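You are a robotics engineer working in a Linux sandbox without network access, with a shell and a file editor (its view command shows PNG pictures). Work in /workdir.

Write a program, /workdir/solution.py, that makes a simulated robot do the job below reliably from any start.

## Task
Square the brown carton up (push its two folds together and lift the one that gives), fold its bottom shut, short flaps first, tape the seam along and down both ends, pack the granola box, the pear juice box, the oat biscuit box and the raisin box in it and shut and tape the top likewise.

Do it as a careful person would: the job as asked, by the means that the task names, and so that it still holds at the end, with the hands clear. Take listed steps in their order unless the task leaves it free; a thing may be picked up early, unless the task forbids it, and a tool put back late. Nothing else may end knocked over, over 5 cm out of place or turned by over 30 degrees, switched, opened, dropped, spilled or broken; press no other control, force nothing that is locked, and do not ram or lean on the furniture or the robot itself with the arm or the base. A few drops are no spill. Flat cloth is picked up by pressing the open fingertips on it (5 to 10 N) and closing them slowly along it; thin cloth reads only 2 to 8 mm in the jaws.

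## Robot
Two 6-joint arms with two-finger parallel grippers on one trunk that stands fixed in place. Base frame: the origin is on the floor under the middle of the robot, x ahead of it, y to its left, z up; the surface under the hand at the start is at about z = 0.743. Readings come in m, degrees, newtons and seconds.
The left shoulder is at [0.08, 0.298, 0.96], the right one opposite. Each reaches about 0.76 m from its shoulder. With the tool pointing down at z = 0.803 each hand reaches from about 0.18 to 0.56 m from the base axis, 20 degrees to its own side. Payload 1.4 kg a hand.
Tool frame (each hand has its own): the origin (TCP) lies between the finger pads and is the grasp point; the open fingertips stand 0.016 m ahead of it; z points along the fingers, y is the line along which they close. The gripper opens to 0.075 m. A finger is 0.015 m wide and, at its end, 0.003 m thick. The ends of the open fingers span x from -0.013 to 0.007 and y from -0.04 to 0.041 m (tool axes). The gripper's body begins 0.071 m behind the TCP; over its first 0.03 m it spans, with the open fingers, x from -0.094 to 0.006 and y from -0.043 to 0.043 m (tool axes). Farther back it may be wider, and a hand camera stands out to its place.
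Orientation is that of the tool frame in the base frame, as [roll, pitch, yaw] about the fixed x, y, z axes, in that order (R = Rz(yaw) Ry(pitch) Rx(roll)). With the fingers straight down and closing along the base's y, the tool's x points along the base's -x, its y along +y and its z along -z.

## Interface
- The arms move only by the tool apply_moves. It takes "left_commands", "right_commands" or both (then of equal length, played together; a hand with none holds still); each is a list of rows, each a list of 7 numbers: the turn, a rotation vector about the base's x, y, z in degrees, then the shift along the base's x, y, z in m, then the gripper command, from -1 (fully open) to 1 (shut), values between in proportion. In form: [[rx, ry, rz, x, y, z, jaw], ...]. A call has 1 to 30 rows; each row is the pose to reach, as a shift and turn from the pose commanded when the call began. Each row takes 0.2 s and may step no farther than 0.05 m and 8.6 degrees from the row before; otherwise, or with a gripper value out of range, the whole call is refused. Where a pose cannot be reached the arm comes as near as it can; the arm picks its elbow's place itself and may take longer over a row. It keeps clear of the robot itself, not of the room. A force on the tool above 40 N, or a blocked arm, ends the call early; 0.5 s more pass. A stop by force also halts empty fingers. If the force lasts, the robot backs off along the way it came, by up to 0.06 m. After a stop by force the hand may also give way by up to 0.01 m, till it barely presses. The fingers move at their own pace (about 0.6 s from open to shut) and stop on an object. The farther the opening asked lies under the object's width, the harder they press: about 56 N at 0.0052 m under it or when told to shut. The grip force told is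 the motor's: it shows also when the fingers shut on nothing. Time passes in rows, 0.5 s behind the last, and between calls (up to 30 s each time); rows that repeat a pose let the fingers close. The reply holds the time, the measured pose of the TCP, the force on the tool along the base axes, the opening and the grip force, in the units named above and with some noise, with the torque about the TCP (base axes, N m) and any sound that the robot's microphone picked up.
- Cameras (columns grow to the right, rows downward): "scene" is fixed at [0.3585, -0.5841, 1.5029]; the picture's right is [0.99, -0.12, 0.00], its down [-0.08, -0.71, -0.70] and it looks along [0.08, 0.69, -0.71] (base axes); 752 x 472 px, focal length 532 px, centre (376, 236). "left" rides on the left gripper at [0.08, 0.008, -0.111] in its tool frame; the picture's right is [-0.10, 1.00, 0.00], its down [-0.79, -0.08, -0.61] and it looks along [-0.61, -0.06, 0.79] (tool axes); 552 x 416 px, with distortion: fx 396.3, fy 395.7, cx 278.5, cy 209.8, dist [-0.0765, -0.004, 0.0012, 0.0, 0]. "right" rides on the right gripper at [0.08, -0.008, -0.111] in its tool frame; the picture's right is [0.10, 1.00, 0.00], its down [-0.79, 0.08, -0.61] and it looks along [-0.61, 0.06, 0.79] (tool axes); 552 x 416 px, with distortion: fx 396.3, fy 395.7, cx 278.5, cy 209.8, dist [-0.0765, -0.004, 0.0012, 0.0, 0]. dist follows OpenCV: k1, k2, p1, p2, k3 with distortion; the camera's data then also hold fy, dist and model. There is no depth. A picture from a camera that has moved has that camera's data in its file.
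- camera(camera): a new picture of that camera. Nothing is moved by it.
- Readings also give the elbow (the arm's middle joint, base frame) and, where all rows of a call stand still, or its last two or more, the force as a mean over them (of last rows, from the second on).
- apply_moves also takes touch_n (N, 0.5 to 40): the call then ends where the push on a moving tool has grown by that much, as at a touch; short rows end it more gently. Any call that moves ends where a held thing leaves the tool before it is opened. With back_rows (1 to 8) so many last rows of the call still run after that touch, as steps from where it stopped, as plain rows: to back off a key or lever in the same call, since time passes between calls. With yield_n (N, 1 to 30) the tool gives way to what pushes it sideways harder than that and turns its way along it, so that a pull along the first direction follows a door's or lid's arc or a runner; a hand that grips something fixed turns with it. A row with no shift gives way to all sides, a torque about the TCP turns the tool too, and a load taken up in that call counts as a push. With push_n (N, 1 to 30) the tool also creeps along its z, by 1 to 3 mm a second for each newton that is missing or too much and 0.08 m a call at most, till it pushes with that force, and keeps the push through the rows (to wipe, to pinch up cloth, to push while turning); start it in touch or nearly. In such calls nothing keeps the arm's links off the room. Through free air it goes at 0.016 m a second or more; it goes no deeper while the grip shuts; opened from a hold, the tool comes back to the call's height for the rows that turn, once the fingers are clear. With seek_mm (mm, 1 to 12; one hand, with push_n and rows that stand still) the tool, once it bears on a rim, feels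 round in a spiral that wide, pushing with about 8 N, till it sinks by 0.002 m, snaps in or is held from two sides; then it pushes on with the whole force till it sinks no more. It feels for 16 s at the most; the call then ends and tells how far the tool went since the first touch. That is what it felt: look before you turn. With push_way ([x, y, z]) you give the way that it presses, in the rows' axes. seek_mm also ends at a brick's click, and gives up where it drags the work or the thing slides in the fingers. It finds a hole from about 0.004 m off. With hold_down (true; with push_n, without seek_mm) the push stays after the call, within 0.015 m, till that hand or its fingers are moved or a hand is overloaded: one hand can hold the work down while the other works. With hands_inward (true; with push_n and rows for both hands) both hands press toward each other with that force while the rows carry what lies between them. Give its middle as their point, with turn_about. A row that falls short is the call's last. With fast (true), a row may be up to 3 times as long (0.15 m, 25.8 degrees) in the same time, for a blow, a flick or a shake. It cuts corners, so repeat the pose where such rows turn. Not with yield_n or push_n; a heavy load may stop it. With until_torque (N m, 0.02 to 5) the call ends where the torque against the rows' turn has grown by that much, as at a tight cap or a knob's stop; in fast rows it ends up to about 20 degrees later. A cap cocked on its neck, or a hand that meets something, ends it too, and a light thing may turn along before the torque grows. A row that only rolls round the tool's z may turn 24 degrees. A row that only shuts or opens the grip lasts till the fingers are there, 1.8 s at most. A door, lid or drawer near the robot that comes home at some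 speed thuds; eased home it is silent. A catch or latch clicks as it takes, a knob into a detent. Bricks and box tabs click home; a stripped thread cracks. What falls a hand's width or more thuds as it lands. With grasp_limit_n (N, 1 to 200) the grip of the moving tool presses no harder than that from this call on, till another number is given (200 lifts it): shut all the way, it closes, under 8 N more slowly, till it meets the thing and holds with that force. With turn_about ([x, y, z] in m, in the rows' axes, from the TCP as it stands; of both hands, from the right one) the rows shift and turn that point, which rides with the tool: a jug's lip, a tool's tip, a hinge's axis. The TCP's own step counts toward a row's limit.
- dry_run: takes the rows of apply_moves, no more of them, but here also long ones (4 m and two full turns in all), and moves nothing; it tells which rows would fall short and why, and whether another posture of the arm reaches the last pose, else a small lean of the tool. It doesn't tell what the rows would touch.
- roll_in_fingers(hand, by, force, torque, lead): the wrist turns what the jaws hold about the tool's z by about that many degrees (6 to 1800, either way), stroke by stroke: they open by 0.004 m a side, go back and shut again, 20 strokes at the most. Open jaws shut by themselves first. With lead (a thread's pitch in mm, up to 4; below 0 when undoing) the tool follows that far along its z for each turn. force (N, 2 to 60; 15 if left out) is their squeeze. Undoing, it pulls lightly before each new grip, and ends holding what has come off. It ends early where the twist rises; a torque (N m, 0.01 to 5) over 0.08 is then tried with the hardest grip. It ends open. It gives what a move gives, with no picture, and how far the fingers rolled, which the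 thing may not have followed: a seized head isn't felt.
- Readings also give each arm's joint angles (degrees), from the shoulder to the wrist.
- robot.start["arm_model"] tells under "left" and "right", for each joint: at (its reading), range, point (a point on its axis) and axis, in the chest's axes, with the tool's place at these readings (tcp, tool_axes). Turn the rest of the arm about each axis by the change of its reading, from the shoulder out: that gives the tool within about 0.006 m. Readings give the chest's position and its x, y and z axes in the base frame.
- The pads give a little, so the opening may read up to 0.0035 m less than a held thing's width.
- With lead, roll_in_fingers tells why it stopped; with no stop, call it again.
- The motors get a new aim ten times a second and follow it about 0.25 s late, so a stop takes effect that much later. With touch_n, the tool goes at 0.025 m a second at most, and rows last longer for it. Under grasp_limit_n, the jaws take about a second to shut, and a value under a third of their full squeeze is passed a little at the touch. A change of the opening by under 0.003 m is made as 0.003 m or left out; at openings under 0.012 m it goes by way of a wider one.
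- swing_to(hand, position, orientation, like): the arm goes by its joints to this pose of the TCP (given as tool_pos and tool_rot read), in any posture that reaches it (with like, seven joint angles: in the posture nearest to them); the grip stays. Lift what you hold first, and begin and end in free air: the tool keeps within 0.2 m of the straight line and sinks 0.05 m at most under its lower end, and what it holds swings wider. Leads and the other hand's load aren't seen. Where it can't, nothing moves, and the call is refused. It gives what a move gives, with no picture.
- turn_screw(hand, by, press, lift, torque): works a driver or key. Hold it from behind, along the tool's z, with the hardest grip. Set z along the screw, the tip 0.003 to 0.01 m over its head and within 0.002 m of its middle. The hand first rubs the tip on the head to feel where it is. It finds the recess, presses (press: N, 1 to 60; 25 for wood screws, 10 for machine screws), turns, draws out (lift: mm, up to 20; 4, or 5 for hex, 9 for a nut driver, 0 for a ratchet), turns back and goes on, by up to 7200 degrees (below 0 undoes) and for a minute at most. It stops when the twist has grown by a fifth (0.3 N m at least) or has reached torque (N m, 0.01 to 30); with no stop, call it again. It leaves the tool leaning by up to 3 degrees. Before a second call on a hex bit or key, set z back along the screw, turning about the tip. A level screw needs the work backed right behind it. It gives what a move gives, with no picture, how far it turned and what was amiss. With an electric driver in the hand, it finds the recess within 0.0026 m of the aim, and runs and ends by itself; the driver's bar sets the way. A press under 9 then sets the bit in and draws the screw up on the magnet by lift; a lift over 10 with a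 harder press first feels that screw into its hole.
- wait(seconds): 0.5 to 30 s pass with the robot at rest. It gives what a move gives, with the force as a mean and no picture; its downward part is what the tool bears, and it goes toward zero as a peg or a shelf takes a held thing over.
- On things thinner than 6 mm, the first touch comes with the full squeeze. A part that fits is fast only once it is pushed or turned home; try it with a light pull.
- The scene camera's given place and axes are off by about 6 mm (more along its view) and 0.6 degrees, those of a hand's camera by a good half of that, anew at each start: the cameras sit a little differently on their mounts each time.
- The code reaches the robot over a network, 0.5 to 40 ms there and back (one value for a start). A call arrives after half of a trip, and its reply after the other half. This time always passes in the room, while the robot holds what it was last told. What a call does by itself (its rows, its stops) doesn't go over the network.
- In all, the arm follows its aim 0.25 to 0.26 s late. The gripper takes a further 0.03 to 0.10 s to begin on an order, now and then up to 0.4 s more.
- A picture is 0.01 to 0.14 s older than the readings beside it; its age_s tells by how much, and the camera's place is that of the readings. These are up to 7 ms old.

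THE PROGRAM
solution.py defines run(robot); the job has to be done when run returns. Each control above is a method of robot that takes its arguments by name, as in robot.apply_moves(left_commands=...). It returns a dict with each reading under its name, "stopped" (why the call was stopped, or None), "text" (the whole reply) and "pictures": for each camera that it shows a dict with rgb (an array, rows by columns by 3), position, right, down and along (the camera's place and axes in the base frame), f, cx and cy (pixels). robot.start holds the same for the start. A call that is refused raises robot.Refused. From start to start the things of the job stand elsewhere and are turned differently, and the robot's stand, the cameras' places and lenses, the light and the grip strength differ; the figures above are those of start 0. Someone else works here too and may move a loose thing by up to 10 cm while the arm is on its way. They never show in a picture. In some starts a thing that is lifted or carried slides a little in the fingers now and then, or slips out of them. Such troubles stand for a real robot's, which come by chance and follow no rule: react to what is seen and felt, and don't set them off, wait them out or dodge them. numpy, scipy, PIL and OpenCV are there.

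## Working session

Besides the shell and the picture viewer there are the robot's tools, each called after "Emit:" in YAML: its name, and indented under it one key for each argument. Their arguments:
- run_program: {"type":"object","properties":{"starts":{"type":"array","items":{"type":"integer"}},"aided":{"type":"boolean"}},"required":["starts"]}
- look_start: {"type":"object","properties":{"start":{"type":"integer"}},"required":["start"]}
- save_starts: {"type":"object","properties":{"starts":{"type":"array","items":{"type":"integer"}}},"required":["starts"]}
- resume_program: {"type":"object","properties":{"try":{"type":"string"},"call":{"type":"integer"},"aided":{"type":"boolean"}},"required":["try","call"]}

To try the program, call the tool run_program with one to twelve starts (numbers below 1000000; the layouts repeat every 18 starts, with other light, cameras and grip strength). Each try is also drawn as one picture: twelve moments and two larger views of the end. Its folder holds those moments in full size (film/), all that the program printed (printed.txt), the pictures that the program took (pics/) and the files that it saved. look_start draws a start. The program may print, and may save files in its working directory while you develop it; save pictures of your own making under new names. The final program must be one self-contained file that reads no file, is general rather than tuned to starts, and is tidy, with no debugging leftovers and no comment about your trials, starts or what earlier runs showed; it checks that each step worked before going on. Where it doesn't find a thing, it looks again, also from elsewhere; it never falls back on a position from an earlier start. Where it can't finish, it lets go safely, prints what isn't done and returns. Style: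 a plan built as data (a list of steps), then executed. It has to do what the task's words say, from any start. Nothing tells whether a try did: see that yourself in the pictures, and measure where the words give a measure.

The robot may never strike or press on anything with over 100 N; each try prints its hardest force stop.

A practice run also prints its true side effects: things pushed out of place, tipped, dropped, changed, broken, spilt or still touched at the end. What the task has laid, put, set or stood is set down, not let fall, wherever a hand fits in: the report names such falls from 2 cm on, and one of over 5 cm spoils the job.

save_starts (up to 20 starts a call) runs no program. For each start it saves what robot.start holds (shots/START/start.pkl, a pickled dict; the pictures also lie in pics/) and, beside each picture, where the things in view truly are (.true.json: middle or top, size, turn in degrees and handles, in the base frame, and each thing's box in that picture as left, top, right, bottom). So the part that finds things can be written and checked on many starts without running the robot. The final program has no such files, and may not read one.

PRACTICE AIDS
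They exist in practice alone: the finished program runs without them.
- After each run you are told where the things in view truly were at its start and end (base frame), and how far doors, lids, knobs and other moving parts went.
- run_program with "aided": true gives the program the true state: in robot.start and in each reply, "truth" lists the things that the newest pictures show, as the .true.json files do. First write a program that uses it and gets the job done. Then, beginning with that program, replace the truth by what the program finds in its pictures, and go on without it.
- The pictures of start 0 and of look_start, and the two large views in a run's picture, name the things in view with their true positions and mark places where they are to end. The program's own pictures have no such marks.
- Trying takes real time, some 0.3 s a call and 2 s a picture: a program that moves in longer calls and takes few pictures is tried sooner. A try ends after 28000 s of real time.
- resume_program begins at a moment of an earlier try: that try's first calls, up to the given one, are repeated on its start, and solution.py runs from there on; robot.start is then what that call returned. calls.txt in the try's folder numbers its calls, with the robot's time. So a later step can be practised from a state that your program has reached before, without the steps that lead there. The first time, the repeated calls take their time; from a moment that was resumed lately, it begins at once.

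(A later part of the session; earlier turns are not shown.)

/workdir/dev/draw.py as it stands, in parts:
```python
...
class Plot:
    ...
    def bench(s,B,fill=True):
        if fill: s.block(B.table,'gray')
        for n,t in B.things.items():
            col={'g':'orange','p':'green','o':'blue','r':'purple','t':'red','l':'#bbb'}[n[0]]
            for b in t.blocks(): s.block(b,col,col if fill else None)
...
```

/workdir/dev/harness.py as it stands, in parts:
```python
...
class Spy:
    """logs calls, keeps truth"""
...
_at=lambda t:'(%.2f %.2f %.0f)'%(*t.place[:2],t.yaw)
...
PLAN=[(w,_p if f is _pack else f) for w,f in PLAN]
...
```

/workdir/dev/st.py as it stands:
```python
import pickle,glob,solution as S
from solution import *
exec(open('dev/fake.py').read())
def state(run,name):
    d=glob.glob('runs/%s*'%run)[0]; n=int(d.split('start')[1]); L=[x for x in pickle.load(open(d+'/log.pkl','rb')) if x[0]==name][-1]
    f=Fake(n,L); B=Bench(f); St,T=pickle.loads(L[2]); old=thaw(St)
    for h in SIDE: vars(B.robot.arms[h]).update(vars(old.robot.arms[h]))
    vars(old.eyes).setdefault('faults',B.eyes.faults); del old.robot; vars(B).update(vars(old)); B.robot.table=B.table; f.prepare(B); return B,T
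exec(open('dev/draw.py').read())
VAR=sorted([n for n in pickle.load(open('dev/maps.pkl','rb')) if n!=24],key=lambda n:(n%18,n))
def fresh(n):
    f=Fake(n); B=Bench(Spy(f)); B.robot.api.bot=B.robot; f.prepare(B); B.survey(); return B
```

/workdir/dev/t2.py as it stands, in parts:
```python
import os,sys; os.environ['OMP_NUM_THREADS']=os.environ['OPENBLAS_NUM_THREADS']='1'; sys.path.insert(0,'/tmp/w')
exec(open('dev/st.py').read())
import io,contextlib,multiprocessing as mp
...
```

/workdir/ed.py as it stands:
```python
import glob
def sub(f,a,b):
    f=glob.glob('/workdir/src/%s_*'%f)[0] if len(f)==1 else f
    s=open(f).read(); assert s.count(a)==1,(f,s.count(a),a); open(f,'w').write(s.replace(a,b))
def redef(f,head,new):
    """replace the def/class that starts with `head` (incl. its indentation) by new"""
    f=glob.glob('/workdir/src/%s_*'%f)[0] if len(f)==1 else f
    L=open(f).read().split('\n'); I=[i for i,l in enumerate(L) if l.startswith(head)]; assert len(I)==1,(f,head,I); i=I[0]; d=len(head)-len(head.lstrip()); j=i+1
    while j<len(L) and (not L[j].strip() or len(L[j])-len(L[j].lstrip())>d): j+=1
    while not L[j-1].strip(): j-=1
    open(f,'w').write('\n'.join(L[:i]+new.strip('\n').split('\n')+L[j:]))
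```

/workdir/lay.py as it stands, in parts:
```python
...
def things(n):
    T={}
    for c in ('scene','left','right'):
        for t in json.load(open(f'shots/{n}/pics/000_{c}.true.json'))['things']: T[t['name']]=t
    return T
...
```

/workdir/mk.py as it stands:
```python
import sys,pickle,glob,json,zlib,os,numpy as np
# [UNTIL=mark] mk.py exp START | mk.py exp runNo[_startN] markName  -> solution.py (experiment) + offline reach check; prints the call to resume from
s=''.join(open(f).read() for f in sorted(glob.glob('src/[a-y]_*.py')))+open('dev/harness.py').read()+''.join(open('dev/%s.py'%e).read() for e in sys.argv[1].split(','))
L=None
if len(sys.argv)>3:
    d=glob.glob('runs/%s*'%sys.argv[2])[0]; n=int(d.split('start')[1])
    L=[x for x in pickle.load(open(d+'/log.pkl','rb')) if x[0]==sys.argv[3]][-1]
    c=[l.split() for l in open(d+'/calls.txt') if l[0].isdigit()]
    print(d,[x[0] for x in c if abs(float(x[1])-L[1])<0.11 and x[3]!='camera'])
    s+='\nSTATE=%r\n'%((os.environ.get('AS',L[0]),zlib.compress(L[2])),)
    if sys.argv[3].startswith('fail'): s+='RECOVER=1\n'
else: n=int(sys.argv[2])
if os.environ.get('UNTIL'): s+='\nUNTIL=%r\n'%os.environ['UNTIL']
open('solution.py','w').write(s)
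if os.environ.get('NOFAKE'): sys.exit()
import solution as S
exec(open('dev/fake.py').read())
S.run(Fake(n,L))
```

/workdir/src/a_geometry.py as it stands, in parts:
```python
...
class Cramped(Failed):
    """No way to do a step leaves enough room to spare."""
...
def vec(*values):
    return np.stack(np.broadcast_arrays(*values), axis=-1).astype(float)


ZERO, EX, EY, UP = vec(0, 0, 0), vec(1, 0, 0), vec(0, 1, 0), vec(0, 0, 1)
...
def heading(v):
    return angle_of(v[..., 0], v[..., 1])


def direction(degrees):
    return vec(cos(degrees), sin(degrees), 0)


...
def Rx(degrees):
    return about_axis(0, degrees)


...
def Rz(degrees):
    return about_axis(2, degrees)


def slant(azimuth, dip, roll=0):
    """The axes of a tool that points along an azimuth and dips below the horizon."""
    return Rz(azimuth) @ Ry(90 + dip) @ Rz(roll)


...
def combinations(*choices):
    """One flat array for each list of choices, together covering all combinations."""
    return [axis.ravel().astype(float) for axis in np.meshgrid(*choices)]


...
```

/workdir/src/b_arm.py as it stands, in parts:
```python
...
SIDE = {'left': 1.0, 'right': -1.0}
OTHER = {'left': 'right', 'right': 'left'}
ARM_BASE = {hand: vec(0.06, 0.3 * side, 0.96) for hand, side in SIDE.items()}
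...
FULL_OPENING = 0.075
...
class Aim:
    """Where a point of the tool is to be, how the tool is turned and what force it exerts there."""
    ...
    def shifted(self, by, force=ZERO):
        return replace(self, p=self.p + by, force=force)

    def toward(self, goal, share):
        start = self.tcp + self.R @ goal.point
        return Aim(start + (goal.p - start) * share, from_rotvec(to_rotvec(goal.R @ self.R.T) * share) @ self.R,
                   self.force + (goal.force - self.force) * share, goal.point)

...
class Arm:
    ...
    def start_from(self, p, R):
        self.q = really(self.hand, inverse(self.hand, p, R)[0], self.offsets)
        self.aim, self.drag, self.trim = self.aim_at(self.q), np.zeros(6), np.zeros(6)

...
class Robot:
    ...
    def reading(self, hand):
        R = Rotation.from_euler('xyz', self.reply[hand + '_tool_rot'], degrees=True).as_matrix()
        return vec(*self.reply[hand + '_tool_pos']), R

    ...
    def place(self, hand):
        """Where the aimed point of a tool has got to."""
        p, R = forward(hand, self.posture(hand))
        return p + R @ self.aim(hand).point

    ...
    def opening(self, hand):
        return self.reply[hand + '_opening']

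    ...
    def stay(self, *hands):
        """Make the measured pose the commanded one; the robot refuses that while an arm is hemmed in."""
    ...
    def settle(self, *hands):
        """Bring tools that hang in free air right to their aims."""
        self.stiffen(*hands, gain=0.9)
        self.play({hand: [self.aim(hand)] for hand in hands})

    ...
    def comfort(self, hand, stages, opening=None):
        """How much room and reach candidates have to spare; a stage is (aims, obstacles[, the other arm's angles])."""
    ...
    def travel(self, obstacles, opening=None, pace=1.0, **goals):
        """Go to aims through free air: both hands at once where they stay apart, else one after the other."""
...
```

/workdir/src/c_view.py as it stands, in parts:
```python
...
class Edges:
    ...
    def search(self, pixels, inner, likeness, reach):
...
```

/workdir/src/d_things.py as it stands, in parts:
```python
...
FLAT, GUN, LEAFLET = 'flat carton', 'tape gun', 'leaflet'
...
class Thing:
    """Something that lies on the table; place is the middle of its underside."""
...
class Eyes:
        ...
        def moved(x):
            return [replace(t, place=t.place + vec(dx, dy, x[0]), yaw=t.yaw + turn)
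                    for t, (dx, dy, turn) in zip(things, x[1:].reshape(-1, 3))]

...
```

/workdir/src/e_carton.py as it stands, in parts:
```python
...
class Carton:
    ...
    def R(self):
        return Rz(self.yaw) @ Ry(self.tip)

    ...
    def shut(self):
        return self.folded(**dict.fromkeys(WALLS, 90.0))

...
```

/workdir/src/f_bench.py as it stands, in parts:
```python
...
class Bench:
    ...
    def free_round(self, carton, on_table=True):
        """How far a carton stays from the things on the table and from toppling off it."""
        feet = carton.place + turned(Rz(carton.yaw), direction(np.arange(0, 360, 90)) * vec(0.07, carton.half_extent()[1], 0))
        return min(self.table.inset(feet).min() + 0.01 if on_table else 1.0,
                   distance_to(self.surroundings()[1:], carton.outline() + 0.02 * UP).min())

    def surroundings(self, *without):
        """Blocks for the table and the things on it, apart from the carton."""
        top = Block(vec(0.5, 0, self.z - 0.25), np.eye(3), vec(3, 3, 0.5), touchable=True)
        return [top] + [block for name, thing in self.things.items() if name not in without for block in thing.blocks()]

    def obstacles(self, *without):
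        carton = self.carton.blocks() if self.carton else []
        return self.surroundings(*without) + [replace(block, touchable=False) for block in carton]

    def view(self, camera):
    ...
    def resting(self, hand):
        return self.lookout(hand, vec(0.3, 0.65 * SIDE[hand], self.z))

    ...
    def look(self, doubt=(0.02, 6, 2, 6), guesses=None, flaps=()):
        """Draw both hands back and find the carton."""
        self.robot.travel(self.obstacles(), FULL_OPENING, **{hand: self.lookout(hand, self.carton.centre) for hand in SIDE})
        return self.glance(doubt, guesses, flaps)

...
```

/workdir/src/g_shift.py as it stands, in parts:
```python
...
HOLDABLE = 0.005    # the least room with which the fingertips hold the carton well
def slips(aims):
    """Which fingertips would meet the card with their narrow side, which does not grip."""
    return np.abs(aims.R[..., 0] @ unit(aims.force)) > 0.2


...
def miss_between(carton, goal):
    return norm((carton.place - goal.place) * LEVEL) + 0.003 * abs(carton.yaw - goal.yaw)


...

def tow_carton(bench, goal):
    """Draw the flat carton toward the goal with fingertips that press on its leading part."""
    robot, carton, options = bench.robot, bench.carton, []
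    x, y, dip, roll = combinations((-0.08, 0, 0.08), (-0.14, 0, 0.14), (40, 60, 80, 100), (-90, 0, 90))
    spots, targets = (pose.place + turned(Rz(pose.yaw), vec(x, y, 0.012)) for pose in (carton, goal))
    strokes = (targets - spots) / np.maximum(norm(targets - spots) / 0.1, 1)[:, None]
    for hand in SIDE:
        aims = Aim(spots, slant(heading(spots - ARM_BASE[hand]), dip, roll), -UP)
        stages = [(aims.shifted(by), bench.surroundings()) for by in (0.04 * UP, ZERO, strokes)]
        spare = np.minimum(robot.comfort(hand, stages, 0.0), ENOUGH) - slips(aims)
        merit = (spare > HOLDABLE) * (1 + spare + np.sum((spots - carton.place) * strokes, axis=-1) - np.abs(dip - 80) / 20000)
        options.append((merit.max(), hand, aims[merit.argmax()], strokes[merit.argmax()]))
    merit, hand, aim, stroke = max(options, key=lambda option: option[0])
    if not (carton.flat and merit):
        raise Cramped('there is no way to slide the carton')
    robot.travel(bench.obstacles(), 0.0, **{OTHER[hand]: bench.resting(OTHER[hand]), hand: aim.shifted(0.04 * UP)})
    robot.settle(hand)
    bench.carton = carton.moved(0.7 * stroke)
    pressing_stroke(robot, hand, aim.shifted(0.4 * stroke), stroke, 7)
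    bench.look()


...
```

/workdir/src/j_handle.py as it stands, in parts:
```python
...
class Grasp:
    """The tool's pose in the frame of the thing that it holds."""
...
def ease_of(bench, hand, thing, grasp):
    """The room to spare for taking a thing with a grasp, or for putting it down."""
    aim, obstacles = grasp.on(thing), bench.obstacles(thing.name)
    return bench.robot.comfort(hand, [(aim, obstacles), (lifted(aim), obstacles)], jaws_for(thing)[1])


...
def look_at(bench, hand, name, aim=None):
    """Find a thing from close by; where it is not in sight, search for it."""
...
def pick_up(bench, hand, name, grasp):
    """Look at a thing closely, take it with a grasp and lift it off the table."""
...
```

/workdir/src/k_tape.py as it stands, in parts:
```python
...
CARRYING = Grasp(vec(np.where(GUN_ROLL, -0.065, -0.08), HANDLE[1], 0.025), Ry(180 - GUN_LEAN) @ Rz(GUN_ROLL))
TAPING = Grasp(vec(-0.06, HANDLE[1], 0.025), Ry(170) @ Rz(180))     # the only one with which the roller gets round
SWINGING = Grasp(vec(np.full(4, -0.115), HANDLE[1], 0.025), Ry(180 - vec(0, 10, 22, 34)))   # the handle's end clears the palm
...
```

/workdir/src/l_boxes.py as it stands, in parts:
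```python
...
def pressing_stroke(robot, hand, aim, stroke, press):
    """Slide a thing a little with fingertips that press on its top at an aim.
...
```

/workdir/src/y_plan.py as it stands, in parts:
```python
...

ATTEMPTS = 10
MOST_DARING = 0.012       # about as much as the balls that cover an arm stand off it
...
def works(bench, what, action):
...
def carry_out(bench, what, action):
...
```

```bash
cd /workdir && grep -v "stroke $" runs/174_start283/out.txt | cut -c1-200 | tail -22; cat /tmp/holds.txt
```

```text
  > choose_station (0.21 -0.25 -65) -> (0.30 -0.08 -10) spare 0.011 
  > pick_up granola box (0.35 0.09 264) off 0.000 dip 90
   spot True gran 2,-0,-1 | z -1
   spot True gran 2,-2,-0 | z -1
  > put_down (0.45 0.27 -4)
  > pick_up raisin box (0.47 0.14 40) off 0.000 dip 70
   spot True rais 1,-2,-1 | z -1
   spot True rais 2,-3,-1 | z -1
  > put_down (0.57 0.23 -8)
  > pick_up oat biscuit box (0.41 -0.04 325) off 0.000 dip 70
   spot True oat  3,-2,-0 | z -1
   spot True oat  3,-3,-0 | z -1
  > put_down (0.52 0.05 -58)
  File "solution.py", line 1415, in shift_carton
    plan = plan_shift(bench, replace(carton, place=goal.place, yaw=goal.yaw))
  File "solution.py", line 2899, in g
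    if after: print('  >',name,say(r,*a))
  File "solution.py", line 2905, in <lambda>
    traced('plan_shift',lambda r,B,g:'%s -> %s'%(_at(B.carton),_at(r[1][-1])),True)
TypeError: 'NoneType' object is not subscriptable

== mark end 187.8 cpu 68
0 [((0.018), 90, 0)]
36 [((0.018), 90, 0)]
216 [((0.018), 90, 0)]
1 [((0.016), 90, 0)]
19 [((0.016), 90, 0)]
37 [((0.016), 90, 0)]
217 [((0.016), 90, 0)]
2 []
38 []
92 []
218 []
3 [((0.018), 90, 0)]
21 [((0.016), 90, 0)]
219 [((0.018), 90, 0)]
4 [((0.016), 90, 0)]
58 [((0.018), 90, 0)]
220 [((0.016), 90, 0)]
5 [((0.018), 90, 0)]
23 [((0.016), 90, 0)]
41 [((0.016), 90, 0)]
221 [((0.018), 90, 0)]
6 [((0.018), 90, 0)]
222 [((0.018), 90, 0)]
7 [((0.017), 0, 0), ((0.018), 90, 0)]
25 [((0.017), 90, -0.65)]
43 [((0.016), 90, -0.65)]
223 [((0.016), 90, -0.65)]
8 [((0.018), 90, 0)]
44 [((0.018), 90, 0)]
224 [((0.018), 90, 0)]
9 [((0.016), 0, 0), ((0.017), 90, 0)]
45 [((0.016), 0, 0), ((0.018), 90, 0)]
225 [((0.015), 0, 0), ((0.015), 0, 0), ((0.018), 90, 0)]
10 [((0.018), 90, 0)]
226 [((0.016), 180, -0.65), ((0.013), 90, -0.65), ((0.018), 90, -0.65), ((0.018), 90, -0.65)]
1144 [((0.018), 90, 0)]
11 [((0.011), 180, -0.65), ((0.007), 90, 0), ((0.017), 90, -0.65)]
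29 []
209 [((0.01), 180, -0.65), ((0.008), 90, 0), ((0.017), 90, -0.65)]
12 [((0.016), 90, 0)]
13 [((0.016), 90, 0)]
2011 [((0.015), 180, 0), ((0.018), 90, -0.65)]
3073 [((0.007), 180, -0.65), ((0.003), 180, -0.65), ((0.018), 90, -0.65)]
14 []
50 []
212 []
15 [((0.018), 90, 0.65)]
51 [((0.018), 90, 0.65)]
213 [((0.018), 90, 0.65)]
16 []
106 []
214 []
2050 [((0.018), 90, -0.65)]
17 [((0.018), 90, 0)]
53 [((0.018), 90, 0)]
89 [((0.017), 90, 0)]
215 [((0.017), 90, 0)]
```

```bash
cd /workdir && grep -l "traced('plan_shift'" dev/*.py; python3 - <<'E'
import glob
for f in ('dev/harness.py','dev/p.py'):
    s=open(f).read()
    s=s.replace("_at(r[1][-1])),True)","_at(r[1][-1]) if r else None),True)\ntraced('pressing_stroke',lambda r,h,a,s,p:'%s %s z %s by %s'%(h,a.p,a.R[:,2],s) if p==7 else '')")
    open(f,'w').write(s)
E
V=1800 AS=survey UNTIL=square python3 mk.py p 174_start283 end; AS=survey UNTIL=stand NOFAKE=1 python3 mk.py p 174_start283 end
```

```text
dev/harness.py
runs/174_start283 ['101']
  > choose_station (0.21 -0.25 -65) -> (0.30 -0.08 -10) spare 0.011 
  > drag oat biscuit box (0.52 0.05 -58) -> (0.53 0.09 -58) left z [ 0.15 -0.08 -0.98] nx -0.00
  > pressing_stroke 
  > pressing_stroke 
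  > plan_shift (0.21 -0.25 -65) -> None
  > pressing_stroke left [ 0.294 -0.076  0.758] z [ 0.089 -0.149 -0.985] by [-0.031  0.095  0.   ]
  > plan_shift (0.19 -0.18 -65) -> (0.30 -0.08 -29)
  > plan_shift (0.30 -0.08 -29) -> None
  > pressing_stroke left [ 0.3   -0.08   0.758] z [ 0.093 -0.147 -0.985] by [0. 0. 0.]
square the carton up: SVD did not converge
== mark fail1 254.5 cpu 34
recover: SVD did not converge
== mark fail2 254.5 cpu 34
recover: SVD did not converge
== mark fail3 254.5 cpu 34
recover: SVD did not converge
GAVE UP (Failed) at square
== mark end 254.5 cpu 34

runs/174_start283 ['101']/workdir/solution.py:38: RuntimeWarning: invalid value encountered in divide
  return v / np.linalg.norm(v, axis=-1, keepdims=True)
numpy/linalg/_linalg.py:2431: RuntimeWarning: invalid value encountered in det
  r = _umath_linalg.det(a, signature=signature)
```

```bash
cd /workdir && python3 - <<'E'
exec(open('ed.py').read())
redef('g','def tow_carton(','''def plan_tow(bench, goal):
    """The hand, its aim and its stroke that draw the flat carton nearest to the goal, and how it then lies."""
    start, options = bench.carton, []
    for x, y, length, azimuth in zip(*combinations((-0.08, 0, 0.08), (-0.14, 0, 0.14), (0.05, 0.1), range(0, 360, 20))):
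        lever, stroke = Rz(start.yaw) @ vec(x, y, 0.012), length * direction(azimuth)
        turn = np.cross(lever, stroke)[2] / (0.13 ** 2 + lever @ lever)         # it swings round to trail behind the hand
        end = replace(start.moved(stroke - turn * np.cross(UP, lever)), yaw=start.yaw + math.degrees(turn))
        if (start.flat and miss_between(end, goal) < 0.9 * miss_between(start, goal)
                and bench.free_round(end) > min(0.008, bench.free_round(start) - 0.003)):
            options.append((start.place + lever, stroke, end))
    dip, roll = combinations((80, 100, 60, 40), (-90, 90, 0))
    for (spot, stroke, end), hand in itertools.product(sorted(options, key=lambda option: miss_between(option[2], goal)), SIDE):
        aims = Aim(spot, slant(heading(spot - ARM_BASE[hand]), dip, roll), -UP)
        stages = [(aims.shifted(by), bench.surroundings()) for by in (0.04 * UP, ZERO, stroke)]
        for aim in aims[bench.robot.comfort(hand, stages, 0.0) - slips(aims) > 3 * HOLDABLE]:
            return hand, aim, stroke, end
    raise Cramped('there is no way to slide the carton')


def tow_carton(bench, goal):
    """Where its edges cannot be got at, draw the flat carton along with fingertips that press on its top."""
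    robot, (hand, aim, stroke, end) = bench.robot, plan_tow(bench, goal)
    robot.travel(bench.obstacles(), 0.0, **{OTHER[hand]: bench.resting(OTHER[hand]), hand: aim.shifted(0.04 * UP)})
    robot.settle(hand)
    pressing_stroke(robot, hand, aim.shifted(0.4 * stroke), stroke, 7)
    bench.look(guesses=[bench.carton.toward(end, share, turn) for share, turn in zip(*combinations((1, 0.5, 0), (1, 0.5, 0)))])
''')
E
V=1800 AS=survey UNTIL=square python3 mk.py p 174_start283 end | grep -v "stroke $"; AS=survey UNTIL=stand NOFAKE=1 python3 mk.py p 174_start283 end; sed -n '/^def plan_tow/,/^def shift_carton/p' src/g_shift.py | tail -14
```

```text
runs/174_start283 ['101']
6 -0.283  0.758] z [ 0.173 -0.017 -0.985] by [0.05  0.087 0.   ]
  > plan_shift (0.21 -0.25 -65) -> None
  > pressing_stroke right [ 0.266 -0.283  0.758] z [ 0.173 -0.017 -0.985] by [0.05  0.087 0.   ]
square the carton up: the carton does not get to where there is room
== mark fail1 313.9 cpu 88
== mark rec1 320.6 cpu 88
  > choose_station (0.21 -0.25 -65) -> (0.30 -0.08 -10) spare 0.014 
  > drag oat biscuit box (0.53 0.09 -58) -> (0.51 0.12 -58) left z [ 0.16 -0.07 -0.98] nx -0.00
  > drag oat biscuit box (0.51 0.12 -58) -> (0.57 0.02 -58) left z [ 0.47 -0.18 -0.87] nx -0.00
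  > plan_shift (0.21 -0.25 -65) -> None
  > pressing_stroke right [ 0.266 -0.283  0.758] z [ 0.173 -0.017 -0.985] by [0.05  0.087 0.   ]
  > plan_shift (0.21 -0.25 -65) -> None
  > pressing_stroke right [ 0.266 -0.283  0.758] z [ 0.173 -0.017 -0.985] by [0.05  0.087 0.   ]
  > plan_shift (0.21 -0.25 -65) -> None
  > pressing_stroke right [ 0.266 -0.283  0.758] z [ 0.173 -0.017 -0.985] by [0.05  0.087 0.   ]
  > plan_shift (0.21 -0.25 -65) -> None
  > pressing_stroke right [ 0.266 -0.283  0.758] z [ 0.173 -0.017 -0.985] by [0.05  0.087 0.   ]
  > plan_shift (0.21 -0.25 -65) -> None
  > pressing_stroke right [ 0.266 -0.283  0.758] z [ 0.173 -0.017 -0.985] by [0.05  0.087 0.   ]
square the carton up: the carton does not get to where there is room
== mark fail2 482.3 cpu 204
== mark rec2 489.0 cpu 205
  > choose_station (0.21 -0.25 -65) -> (0.30 -0.08 -10) spare 0.017 
  > plan_shift (0.21 -0.25 -65) -> (0.30 -0.08 -29)
  > plan_shift (0.30 -0.08 -29) -> (0.30 -0.08 -17)
  > plan_shift (0.30 -0.08 -17) -> (0.30 -0.08 -10)
== mark square 599.2 cpu 240
== mark end 599.2 cpu 240

runs/174_start283 ['101']
            return hand, aim, stroke, end
    raise Cramped('there is no way to slide the carton')


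def tow_carton(bench, goal):
    """Where its edges cannot be got at, draw the flat carton along with fingertips that press on its top."""
    robot, (hand, aim, stroke, end) = bench.robot, plan_tow(bench, goal)
    robot.travel(bench.obstacles(), 0.0, **{OTHER[hand]: bench.resting(OTHER[hand]), hand: aim.shifted(0.04 * UP)})
    robot.settle(hand)
    pressing_stroke(robot, hand, aim.shifted(0.4 * stroke), stroke, 7)
    bench.look(guesses=[bench.carton.toward(end, share, turn) for share, turn in zip(*combinations((1, 0.5, 0), (1, 0.5, 0)))])


def shift_carton(bench, goal):
```

```bash
cd /workdir && python3 - <<'E'
exec(open('ed.py').read())
sub('g',"""    pressing_stroke(robot, hand, aim.shifted(0.4 * stroke), stroke, 7)
    bench.look(guesses=[bench.carton.toward(end, share, turn) for share, turn in zip(*combinations((1, 0.5, 0), (1, 0.5, 0)))])
""","""    start, bench.carton = bench.carton, end
    pressing_stroke(robot, hand, aim.shifted(0.4 * stroke), stroke, 7)
    bench.look(guesses=[start.toward(end, share, turn) for share, turn in ((1, 1), (1, 0), (0.5, 0.5), (0, 0))])
""")
E
V=1800 AS=survey UNTIL=square python3 mk.py p 174_start283 end | grep -v "stroke $"; AS=survey UNTIL=stand NOFAKE=1 python3 mk.py p 174_start283 end
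```

```text
runs/174_start283 ['101']
  > choose_station (0.21 -0.25 -65) -> (0.30 -0.08 -10) spare 0.011 
  > drag oat biscuit box (0.52 0.05 -58) -> (0.53 0.09 -58) left z [ 0.15 -0.08 -0.98] nx -0.00
  > plan_shift (0.21 -0.25 -65) -> None
  > pressing_stroke right [ 0.266 -0.283  0.758] z [ 0.173 -0.017 -0.985] by [0.05  0.087 0.   ]
  > plan_shift (0.24 -0.17 -49) -> (0.30 -0.08 -35)
  > plan_shift (0.30 -0.08 -35) -> (0.30 -0.08 -27)
  > plan_shift (0.30 -0.08 -27) -> None
  > pressing_stroke left [0.424 0.027 0.758] z [ 0.137 -0.106 -0.985] by [-0.025  0.043  0.   ]
== mark square 344.2 cpu 48
== mark end 344.2 cpu 48

runs/174_start283 ['101']
```

Emit:
resume_program:
  try: "174_start283"
  call: 101
  aided: true

```text
start 283: the program ran to its end; ended at 856 s after 374 calls; force stops 0; side effects: none; picture: runs/175_start283/film.png
truly, at the start (base frame, m): brown carton middle [0.293, -0.207, 0.749], turned -155.0 degrees; granola box middle [0.347, 0.092, 0.765], turned 85.0 degrees; brown carton inside top [0.274, -0.166, 0.836], turned -155.0 degrees; pear juice box middle [0.644, 0.045, 0.765], turned -143.0 degrees; oat biscuit box middle [0.412, -0.037, 0.762], turned 146.0 degrees; raisin box middle [0.466, 0.141, 0.759], turned 40.0 degrees; brown carton left top flap middle [0.363, -0.273, 0.756], turned to 0.0 degrees (shut 90.0, open 0.0); brown carton left wall middle [0.325, -0.192, 0.756], turned to 2.0 degrees (shut 90.0, open 0.0); brown carton front top flap middle [0.333, -0.291, 0.749], turned to 0.0 degrees (shut 90.0, open 0.0); brown carton left bottom flap middle [0.286, -0.11, 0.756], turned to 0.0 degrees (shut 90.0, open 0.0); brown carton front bottom flap middle [0.253, -0.122, 0.749], turned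 to 0.0 degrees (shut 90.0, open 0.0); brown carton back wall middle [0.14, -0.279, 0.759], turned to 178.0 degrees (shut 90.0, open 0.0); brown carton back top flap middle [0.18, -0.364, 0.759], turned to 0.0 degrees (shut 90.0, open 0.0); leaflet middle [0.456, -0.46, 0.88], turned -126.0 degrees; brown carton back bottom flap middle [0.099, -0.194, 0.759], turned to 0.0 degrees (shut 90.0, open 0.0); red tape gun middle [0.002, -0.527, 0.776], turned -23.0 degrees
truly, at the end (base frame, m): brown carton middle [0.332, -0.03, 0.884], turned -87.0 degrees; granola box middle [0.448, 0.272, 0.765], turned 176.0 degrees; brown carton inside top [0.418, -0.025, 0.928], turned -87.0 degrees; pear juice box middle [0.614, 0.112, 0.765], turned -152.0 degrees; oat biscuit box middle [0.633, 0.025, 0.762], turned 151.0 degrees; raisin box middle [0.569, 0.233, 0.759], turned -8.0 degrees; brown carton right bottom flap middle [0.42, -0.179, 0.974], turned to -1.4 degrees (shut 90.0, open 0.0); brown carton front bottom flap middle [0.332, -0.03, 0.978], turned to 0.3 degrees (shut 90.0, open 0.0); brown carton left bottom flap middle [0.408, 0.065, 0.974], turned to 0.1 degrees (shut 90.0, open 0.0); brown carton right wall middle [0.42, -0.178, 0.884], turned to 68.7 degrees (shut 90.0, open 0.0); brown carton back bottom flap middle [0.496, -0.082, 0.978], turned to 0.6 degrees (shut 90.0, open 0.0); brown carton left wall middle [0.408, 0.065, 0.884], turned to 68.7 degrees (shut 90.0, open 0.0); brown carton back wall middle [0.497, -0.082, 0.884], turned to 111.3 degrees (shut 90.0, open 0.0); brown carton right top flap middle [0.42, -0.178, 0.794], turned to -0.1 degrees (shut 90.0, open 0.0); brown carton front top flap middle [0.333, -0.03, 0.79], turned to 2.0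 degrees (shut 90.0, open 0.0); brown carton left top flap middle [0.408, 0.065, 0.794], turned to 0.6 degrees (shut 90.0, open 0.0)
truly, parts that move: brown carton left top flap turns from 90 (shut) to 0 (open) degrees: 0 at the start, -0.1 to 0.9 on the way, 0.6 at the end; brown carton left wall turns from 90 (shut) to 0 (open) degrees: 2 at the start, 2 to 135 on the way, 68.7 at the end; brown carton front top flap turns from 90 (shut) to 0 (open) degrees: 0 at the start, 0 to 2 on the way, 2 at the end; brown carton left bottom flap turns from 90 (shut) to 0 (open) degrees: 0 at the start, 0 to 0.3 on the way, 0.1 at the end; brown carton front bottom flap turns from 90 (shut) to 0 (open) degrees: 0 at the start, 0 to 0.4 on the way, 0.3 at the end; brown carton back wall turns from 90 (shut) to 0 (open) degrees: 178 at the start, 45 to 178 on the way, 111.3 at the end; brown carton back top flap turns from 90 (shut) to 0 (open) degrees: 0 at the start, 0 to 2.9 on the way, 1 at the end; brown carton back bottom flap turns from 90 (shut) to 0 (open) degrees: 0 at the start, -9 to 11.6 on the way, 0.6 at the end
```

```bash
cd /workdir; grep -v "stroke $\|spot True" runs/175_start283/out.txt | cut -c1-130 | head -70
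```

```text
  > choose_station (0.21 -0.25 -65) -> (0.30 -0.08 -10) spare 0.011 
  > drag oat biscuit box (0.52 0.05 -58) -> (0.53 0.09 -58) left z [ 0.15 -0.08 -0.98] nx -0.00
  > drag oat biscuit box (0.53 0.08 -58) -> (0.51 0.12 -58) left z [ 0.16 -0.07 -0.98] nx -0.00
  > pick_up oat biscuit box (0.51 0.11 -59) off 0.000 dip 70
  > put_down (0.52 0.05 -58)
  > plan_shift (0.21 -0.25 -65) -> None
  > pressing_stroke right [ 0.266 -0.283  0.758] z [ 0.173 -0.017 -0.985] by [0.05  0.087 0.   ]
   see#21 t=318 [ 0.253 -0.175] yaw -60 skew -88 n0 f0 l0 r0 sup 0.77/63 | err [-4. -2. -4.] -0 wall 2.0 
  > plan_shift (0.25 -0.18 -60) -> (0.30 -0.08 -43)
   see#24 t=345 [ 0.244 -0.128] yaw -46 skew -88 n0 f0 l0 r0 sup 0.77/62 | err [-2. -1. -4.] -1 wall 2.0 
  > plan_shift (0.24 -0.13 -46) -> (0.27 -0.10 -46)
   see#27 t=379 [ 0.262 -0.108] yaw -46 skew -88 n0 f0 l0 r0 sup 0.76/62 | err [-2. -2. -4.] -0 wall 2.0 
  > plan_shift (0.26 -0.11 -46) -> (0.28 -0.09 -34)
   see#30 t=408 [ 0.287 -0.096] yaw -33 skew -88 n0 f0 l0 r0 sup 0.76/62 | err [-3. -3. -4.] -1 wall 2.0 
  > plan_shift (0.29 -0.10 -33) -> None
  > pressing_stroke left [0.423 0.019 0.758] z [ 0.131 -0.114 -0.985] by [-0.017  0.098  0.   ]
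   see#33 t=435 [ 0.281 -0.02 ] yaw -21 skew -88 n0 f0 l0 r0 sup 0.75/65 | err [-0. -3. -4.] -1 wall 2.0 
square the carton up: the carton does not get to where there is room
== mark fail1 435.0 cpu 75
   see#36 t=443 [ 0.281 -0.02 ] yaw -20 skew -88 n0 f0 l0 r0 sup 0.73/63 | err [-0. -3. -4.] -1 wall 2.0 
== mark rec1 443.0 cpu 75
  > choose_station (0.28 -0.02 -20) -> (0.30 -0.08 -10) spare 0.014 
  > pick_up oat biscuit box (0.52 0.05 -58) off -0.015 dip 50
  > put_down (0.55 0.03 -29)
  > plan_shift (0.28 -0.02 -20) -> (0.30 -0.08 -14)
   see#43 t=500 [ 0.295 -0.076] yaw -15 skew -88 n0 f0 l0 r0 sup 0.76/70 | err [-1. -3. -4.] -0 wall 2.0 
  > plan_shift (0.30 -0.08 -15) -> (0.30 -0.08 -10)
   see#46 t=519 [ 0.3   -0.082] yaw -9 skew -88 n0 f0 l0 r0 sup 0.76/72 | err [-1. -2. -4.] -0 wall 2.0 
   see#49 t=570 [0.321 0.073] yaw 2 skew 0 n-0 f-1 l-2 r-2 sup 0.64/150 | err [ 0. -3. -2.] -1 wall 90.8 
== mark square 569.6 cpu 87
== mark gun 569.6 cpu 87
  > choose_station (0.32 0.07 2) -> (0.41 -0.07 0) spare 0.028 
  > drag oat biscuit box (0.55 0.03 -29) -> (0.54 -0.01 -29) left z [ 0.17 -0.03 -0.98] nx -0.00
   spot False oat  6,-8,-1 | z -1
   spot False oat  -0,-4,-0 | z -1
  > drag oat biscuit box (0.54 -0.01 -29) -> (0.58 -0.08 -29) right z [ 0.17  0.03 -0.98] nx -0.00
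  > drag oat biscuit box (0.58 -0.08 -29) -> (0.64 0.02 -29) left z [ 0.4  -0.29 -0.87] nx -0.00
   spot False oat  2,-1,0 | z -1
  > plan_shift (0.32 0.07 2) -> (0.41 -0.07 0)
   see#147 t=831 [ 0.389 -0.064] yaw 2 skew -14 n-1 f-2 l-0 r1 sup 0.56/109 | err [-3. -4.  0.] -1 wall 72.1 
  > pinch_flap right at [ 87.  60. 113.] z [-0.19  0.5  -0.84] x [-0.11 -0.87 -0.49]
   see#150 t=856 [ 0.415 -0.059] yaw 2 skew -20 n1 f0 l1 r-2 sup 0.59/146 | err [ 1. -3. -3.] -1 wall 68.7 ft=2
== mark stand 856.3 cpu 128
== mark end 856.3 cpu 128
```

```bash
cd /workdir && cat > dev/u0.py <<'E'

def gun_truth(B,what):
    t=B.robot.api.T.get('red tape gun'); g=B.things[GUN]
    print('GUN',what,t and (t['centre'],t['yaw'],t.get('tilt')),'believed',_at(g),g.face,g.tumbled)
_flat=lay_gun_flat
def lay_gun_flat(B,grasp):
    print('OPENING',B.robot.opening('right')); _flat(B,grasp); gun_truth(B,'laid')
_sits=sits_in_jaws
def sits_in_jaws(B,h,n):
    print('opening',B.robot.opening(h)); return _sits(B,h,n)
_let=let_go
def let_go(B,*a):
    B.view('right'); _let(B,*a); B.view('right'); gun_truth(B,'let go'); print('   F',B.robot.reply['right_wrist_force'],(B.robot.place('right')-B.robot.aim('right').p).round(3))
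def main(B,done):
    r=B.robot
    for h,a in r.arms.items():
        a.start_from(*r.reading(h)); r.stay(h); a.opening=FULL_OPENING
    B.carton=B.last_seen=replace(B.carton,place=vec(.43,-.15,B.z),yaw=46.,skew=0.).shut()
    B.things[GUN]=Thing(GUN,vec(.42,-.5,B.z),50.)
    works(B,'look',lambda B:B.look()); print(B.search(GUN)); gun_truth(B,'found')
    globals()['ATTEMPTS']=4
    print(carry_out(B,*PLAN[-2])); look_at(B,'right',GUN); gun_truth(B,'end')
E
sed -n 328,333p runs/173_start284/calls.txt | tr '\n' ';'
V=900 python3 mk.py p,u0 174_start284 stand
cat > dev/t.py <<'E'
exec(open('dev/st.py').read())
import io,contextlib
for pose in ((.443,-.567,22),(.35,-.45,90),(.45,-.45,-40),(.3,-.6,150)):
  for g in (CARRYING[0],CARRYING[5],TAPING,SWINGING[1]):
    B,T=state('174_start284','stand'); B.robot.api=Spy(B.robot.api); B.robot.api.bot=B.robot
    B.carton=replace(B.carton,place=vec(.43,-.15,B.z),yaw=46.,skew=0.).shut()
    gun=B.things[GUN]=Thing(GUN,vec(*pose[:2],B.z),pose[2],tumbled=True,face=-1)
    if ease_of(B,'right',gun,g)[0]<.003: continue
    f=io.StringIO()
    with contextlib.redirect_stdout(f): ok=works(B,'x',lambda B:(pick_up(B,'right',GUN,g),lay_gun_flat(B,g)))
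    print(pose,g.p[0],ok,S._at(B.things[GUN]),ease_of(B,'right',B.things[GUN],Grasp(g.p+.013*UP,Rx(-55)@g.R)),'' if ok else f.getvalue()[-100:])
E
python3 -c "exec(open('dev/t.py').read())"
```

```text
328 590.1 s camera;329 590.1 s camera;330 596.8 s apply_moves;331 596.8 s camera;332 596.8 s camera;333 596.8 s camera;runs/174_start284 ['70']
True
GUN found ([0.546, -0.501, 0.761], -19.0, 0) believed (0.42 -0.50 50) 1 True
  > pick_up tape gun (0.42 -0.50 50) off -0.080 dip 80
opening 0.0217
  > put_down (0.54 -0.51 -19)
GUN let go ([0.546, -0.501, 0.761], -19.0, 0) believed (0.54 -0.51 -19) 1 False
   F [2.2, -0.3, 2.5] [-0.  0. -0.]
True
GUN end ([0.546, -0.501, 0.761], -19.0, 0) believed (0.54 -0.51 -19) 1 False
== mark end 205.1 cpu 1

(0.443, -0.567, 22) -0.08 True (0.44 -0.57 37) [0.021] 
(0.443, -0.567, 22) -0.065 True (0.40 -0.53 7) [0.003] 
(0.443, -0.567, 22) -0.06 True (0.40 -0.53 7) [0.001] 
(0.443, -0.567, 22) -0.115 True (0.44 -0.57 22) [0.021] 
(0.35, -0.45, 90) -0.065 True (0.51 -0.45 90) [0.019] 
(0.35, -0.45, 90) -0.06 True (0.51 -0.45 90) [0.019] 
(0.45, -0.45, -40) -0.08 True (0.45 -0.45 65) [0.021] 
(0.45, -0.45, -40) -0.115 True (0.45 -0.45 5) [0.021] 
```

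Emit:
resume_program:
  try: "173_start284"
  call: 330
  aided: true

```text
start 284: the program ran to its end; ended at 849 s after 181 calls; force stops 0; side effects: none; picture: runs/176_start284/film.png
truly, at the start (base frame, m): brown carton middle [0.406, -0.132, 0.734], turned -104.0 degrees; granola box middle [0.365, 0.134, 0.75], turned 25.0 degrees; brown carton inside top [0.362, -0.121, 0.821], turned -104.0 degrees; pear juice box middle [0.308, 0.313, 0.75], turned 147.0 degrees; oat biscuit box middle [0.606, 0.206, 0.747], turned 83.0 degrees; raisin box middle [0.521, 0.278, 0.744], turned 93.0 degrees; brown carton left bottom flap middle [0.327, -0.076, 0.741], turned to 0.0 degrees (shut 90.0, open 0.0); brown carton front bottom flap middle [0.315, -0.109, 0.734], turned to 0.0 degrees (shut 90.0, open 0.0); brown carton left wall middle [0.414, -0.098, 0.741], turned to 2.0 degrees (shut 90.0, open 0.0); brown carton back bottom flap middle [0.272, -0.274, 0.744], turned to 0.0 degrees (shut 90.0, open 0.0); brown carton right bottom flap middle [0.267, -0.309, 0.737], turned to -0.0 degrees (shut 90.0, open 0.0); brown carton back wall middle [0.363, -0.297, 0.744], turned to 178.0 degrees (shut 90.0, open 0.0); brown carton left top flap middle [0.502, -0.121, 0.741], turned to 0.0 degrees (shut 90.0, open 0.0); brown carton front top flap middle [0.497, -0.156, 0.734], turned to 0.0 degrees (shut 90.0, open 0.0); brown carton right wall middle [0.354, -0.331, 0.737], turned to 2.0 degrees (shut 90.0, open 0.0); brown carton back top flap middle [0.454, -0.32, 0.744], turned to 0.0 degrees (shut 90.0, open 0.0)
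truly, at the end (base frame, m): granola box middle [0.448, 0.371, 0.75], turned 11.0 degrees; brown carton inside top [0.424, -0.152, 0.913], turned -42.0 degrees; pear juice box middle [0.308, 0.313, 0.75], turned 147.0 degrees; oat biscuit box middle [0.606, 0.206, 0.747], turned 83.0 degrees; raisin box middle [0.521, 0.278, 0.744], turned 93.0 degrees; red tape gun middle [0.424, -0.571, 0.778], turned 36.0 degrees; brown carton right wall middle [0.515, -0.234, 0.869], turned to 89.8 degrees (shut 90.0, open 0.0); brown carton front top flap middle [0.366, -0.216, 0.775], turned to 0.9 degrees (shut 90.0, open 0.0); brown carton right top flap middle [0.515, -0.234, 0.779], turned to -0.0 degrees (shut 90.0, open 0.0); brown carton right bottom flap middle [0.483, -0.205, 0.915], turned to 90.0 degrees (shut 90.0, open 0.0); brown carton front bottom flap middle [0.395, -0.184, 0.919], turned to 90.2 degrees (shut 90.0, open 0.0); brown carton back bottom flap middle [0.454, -0.12, 0.919], turned to 90.2 degrees (shut 90.0, open 0.0)
truly, parts that move: brown carton left bottom flap turns from 90 (shut) to 0 (open) degrees: 0 at the start, -1.1 to 106.9 on the way, 90 at the end; brown carton front bottom flap turns from 90 (shut) to 0 (open) degrees: 0 at the start, 0 to 90.3 on the way, 90.2 at the end; brown carton left wall turns from 90 (shut) to 0 (open) degrees: 2 at the start, 2 to 135 on the way, 89.8 at the end; brown carton back bottom flap turns from 90 (shut) to 0 (open) degrees: 0 at the start, -8.2 to 90.3 on the way, 90.2 at the end; brown carton right bottom flap turns from 90 (shut) to 0 (open) degrees: -0 at the start, -0 to 106.9 on the way, 90 at the end; brown carton back wall turns from 90 (shut) to 0 (open) degrees: 178 at the start, 45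 to 178 on the way, 90.2 at the end; brown carton left top flap turns from 90 (shut) to 0 (open) degrees: 0 at the start, 0 to 0 on the way, -0 at the end; brown carton front top flap turns from 90 (shut) to 0 (open) degrees: 0 at the start, -6.6 to 10.6 on the way, 0.9 at the end
```

```bash
cd /workdir; grep -v "stroke $" runs/176_start284/out.txt | cut -c1-170 | head -70
```

```text
   see#3 t=599 [ 0.425 -0.155] yaw 47 skew 1 n102 f78 l91 r90 sup 0.56/136 | err [ 0. -3.  1.] -1 wall 89.8 bb=90 fb=90 lb=90 rb=90
   spot True tape -3,-28,-6 | z 3
True
GUN found ([0.422, -0.57, 0.778], 34.0, 90) believed (0.42 -0.60 28) -1 True
  > pick_up tape gun (0.42 -0.60 28) off -0.080 dip 80
   spot False tape -3,-28,-6 | z 3
   spot True tape -5,-27,-6 | z 3
   spot True tape -138,-122,180 | z 3
put the tape gun back: the tape gun has been moved
== mark fail1 678.2 cpu 16
   see#52 t=690 [ 0.425 -0.156] yaw 47 skew 1 n102 f78 l91 r90 sup 0.57/135 | err [ 0. -4.  1.] -1 wall 89.8 bb=90 fb=90 lb=90 rb=90
== mark rec1 689.5 cpu 16
  > pick_up tape gun (0.28 -0.69 -146) off -0.080 dip 80
   spot True tape -4,18,0 | z 3
put the tape gun back: the tape gun has been moved
== mark fail2 699.1 cpu 18
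   see#57 t=714 [ 0.425 -0.156] yaw 47 skew 0 n102 f78 l91 r90 sup 0.57/137 | err [ 0. -4.  1.] -1 wall 89.8 bb=90 fb=90 lb=90 rb=90
== mark rec2 714.0 cpu 19
  > pick_up tape gun (0.42 -0.55 -326) off -0.080 dip 80
   spot False tape -4,18,0 | z 3
   spot True tape 1,-24,-5 | z 3
put the tape gun back: the tape gun has been moved
== mark fail3 758.8 cpu 26
   see#83 t=773 [ 0.425 -0.155] yaw 47 skew 1 n102 f78 l94 r90 sup 0.59/135 | err [ 0. -3.  1.] -1 wall 89.8 bb=90 fb=90 lb=90 rb=90
== mark rec3 772.7 cpu 26
  > pick_up tape gun (0.42 -0.59 -331) off -0.080 dip 80
   spot True tape 11,-21,1 | z 3
   spot False tape 11,-21,1 | z 3
opening 0.0456
put the tape gun back: the tape gun does not sit in the jaws
== mark fail4 794.4 cpu 32
   see#90 t=806 [ 0.425 -0.156] yaw 47 skew 1 n102 f78 l95 r90 sup 0.58/137 | err [ 0. -4.  1.] -1 wall 89.8 bb=90 fb=90 lb=90 rb=90
== mark rec4 805.8 cpu 33
False
   spot False tape 9,-20,-1 | z 3
   spot True tape 2,-24,-6 | z 3
GUN end ([0.424, -0.571, 0.778], 36.0, 90) believed (0.43 -0.60 -330) -1 True
== mark end 848.9 cpu 39
```

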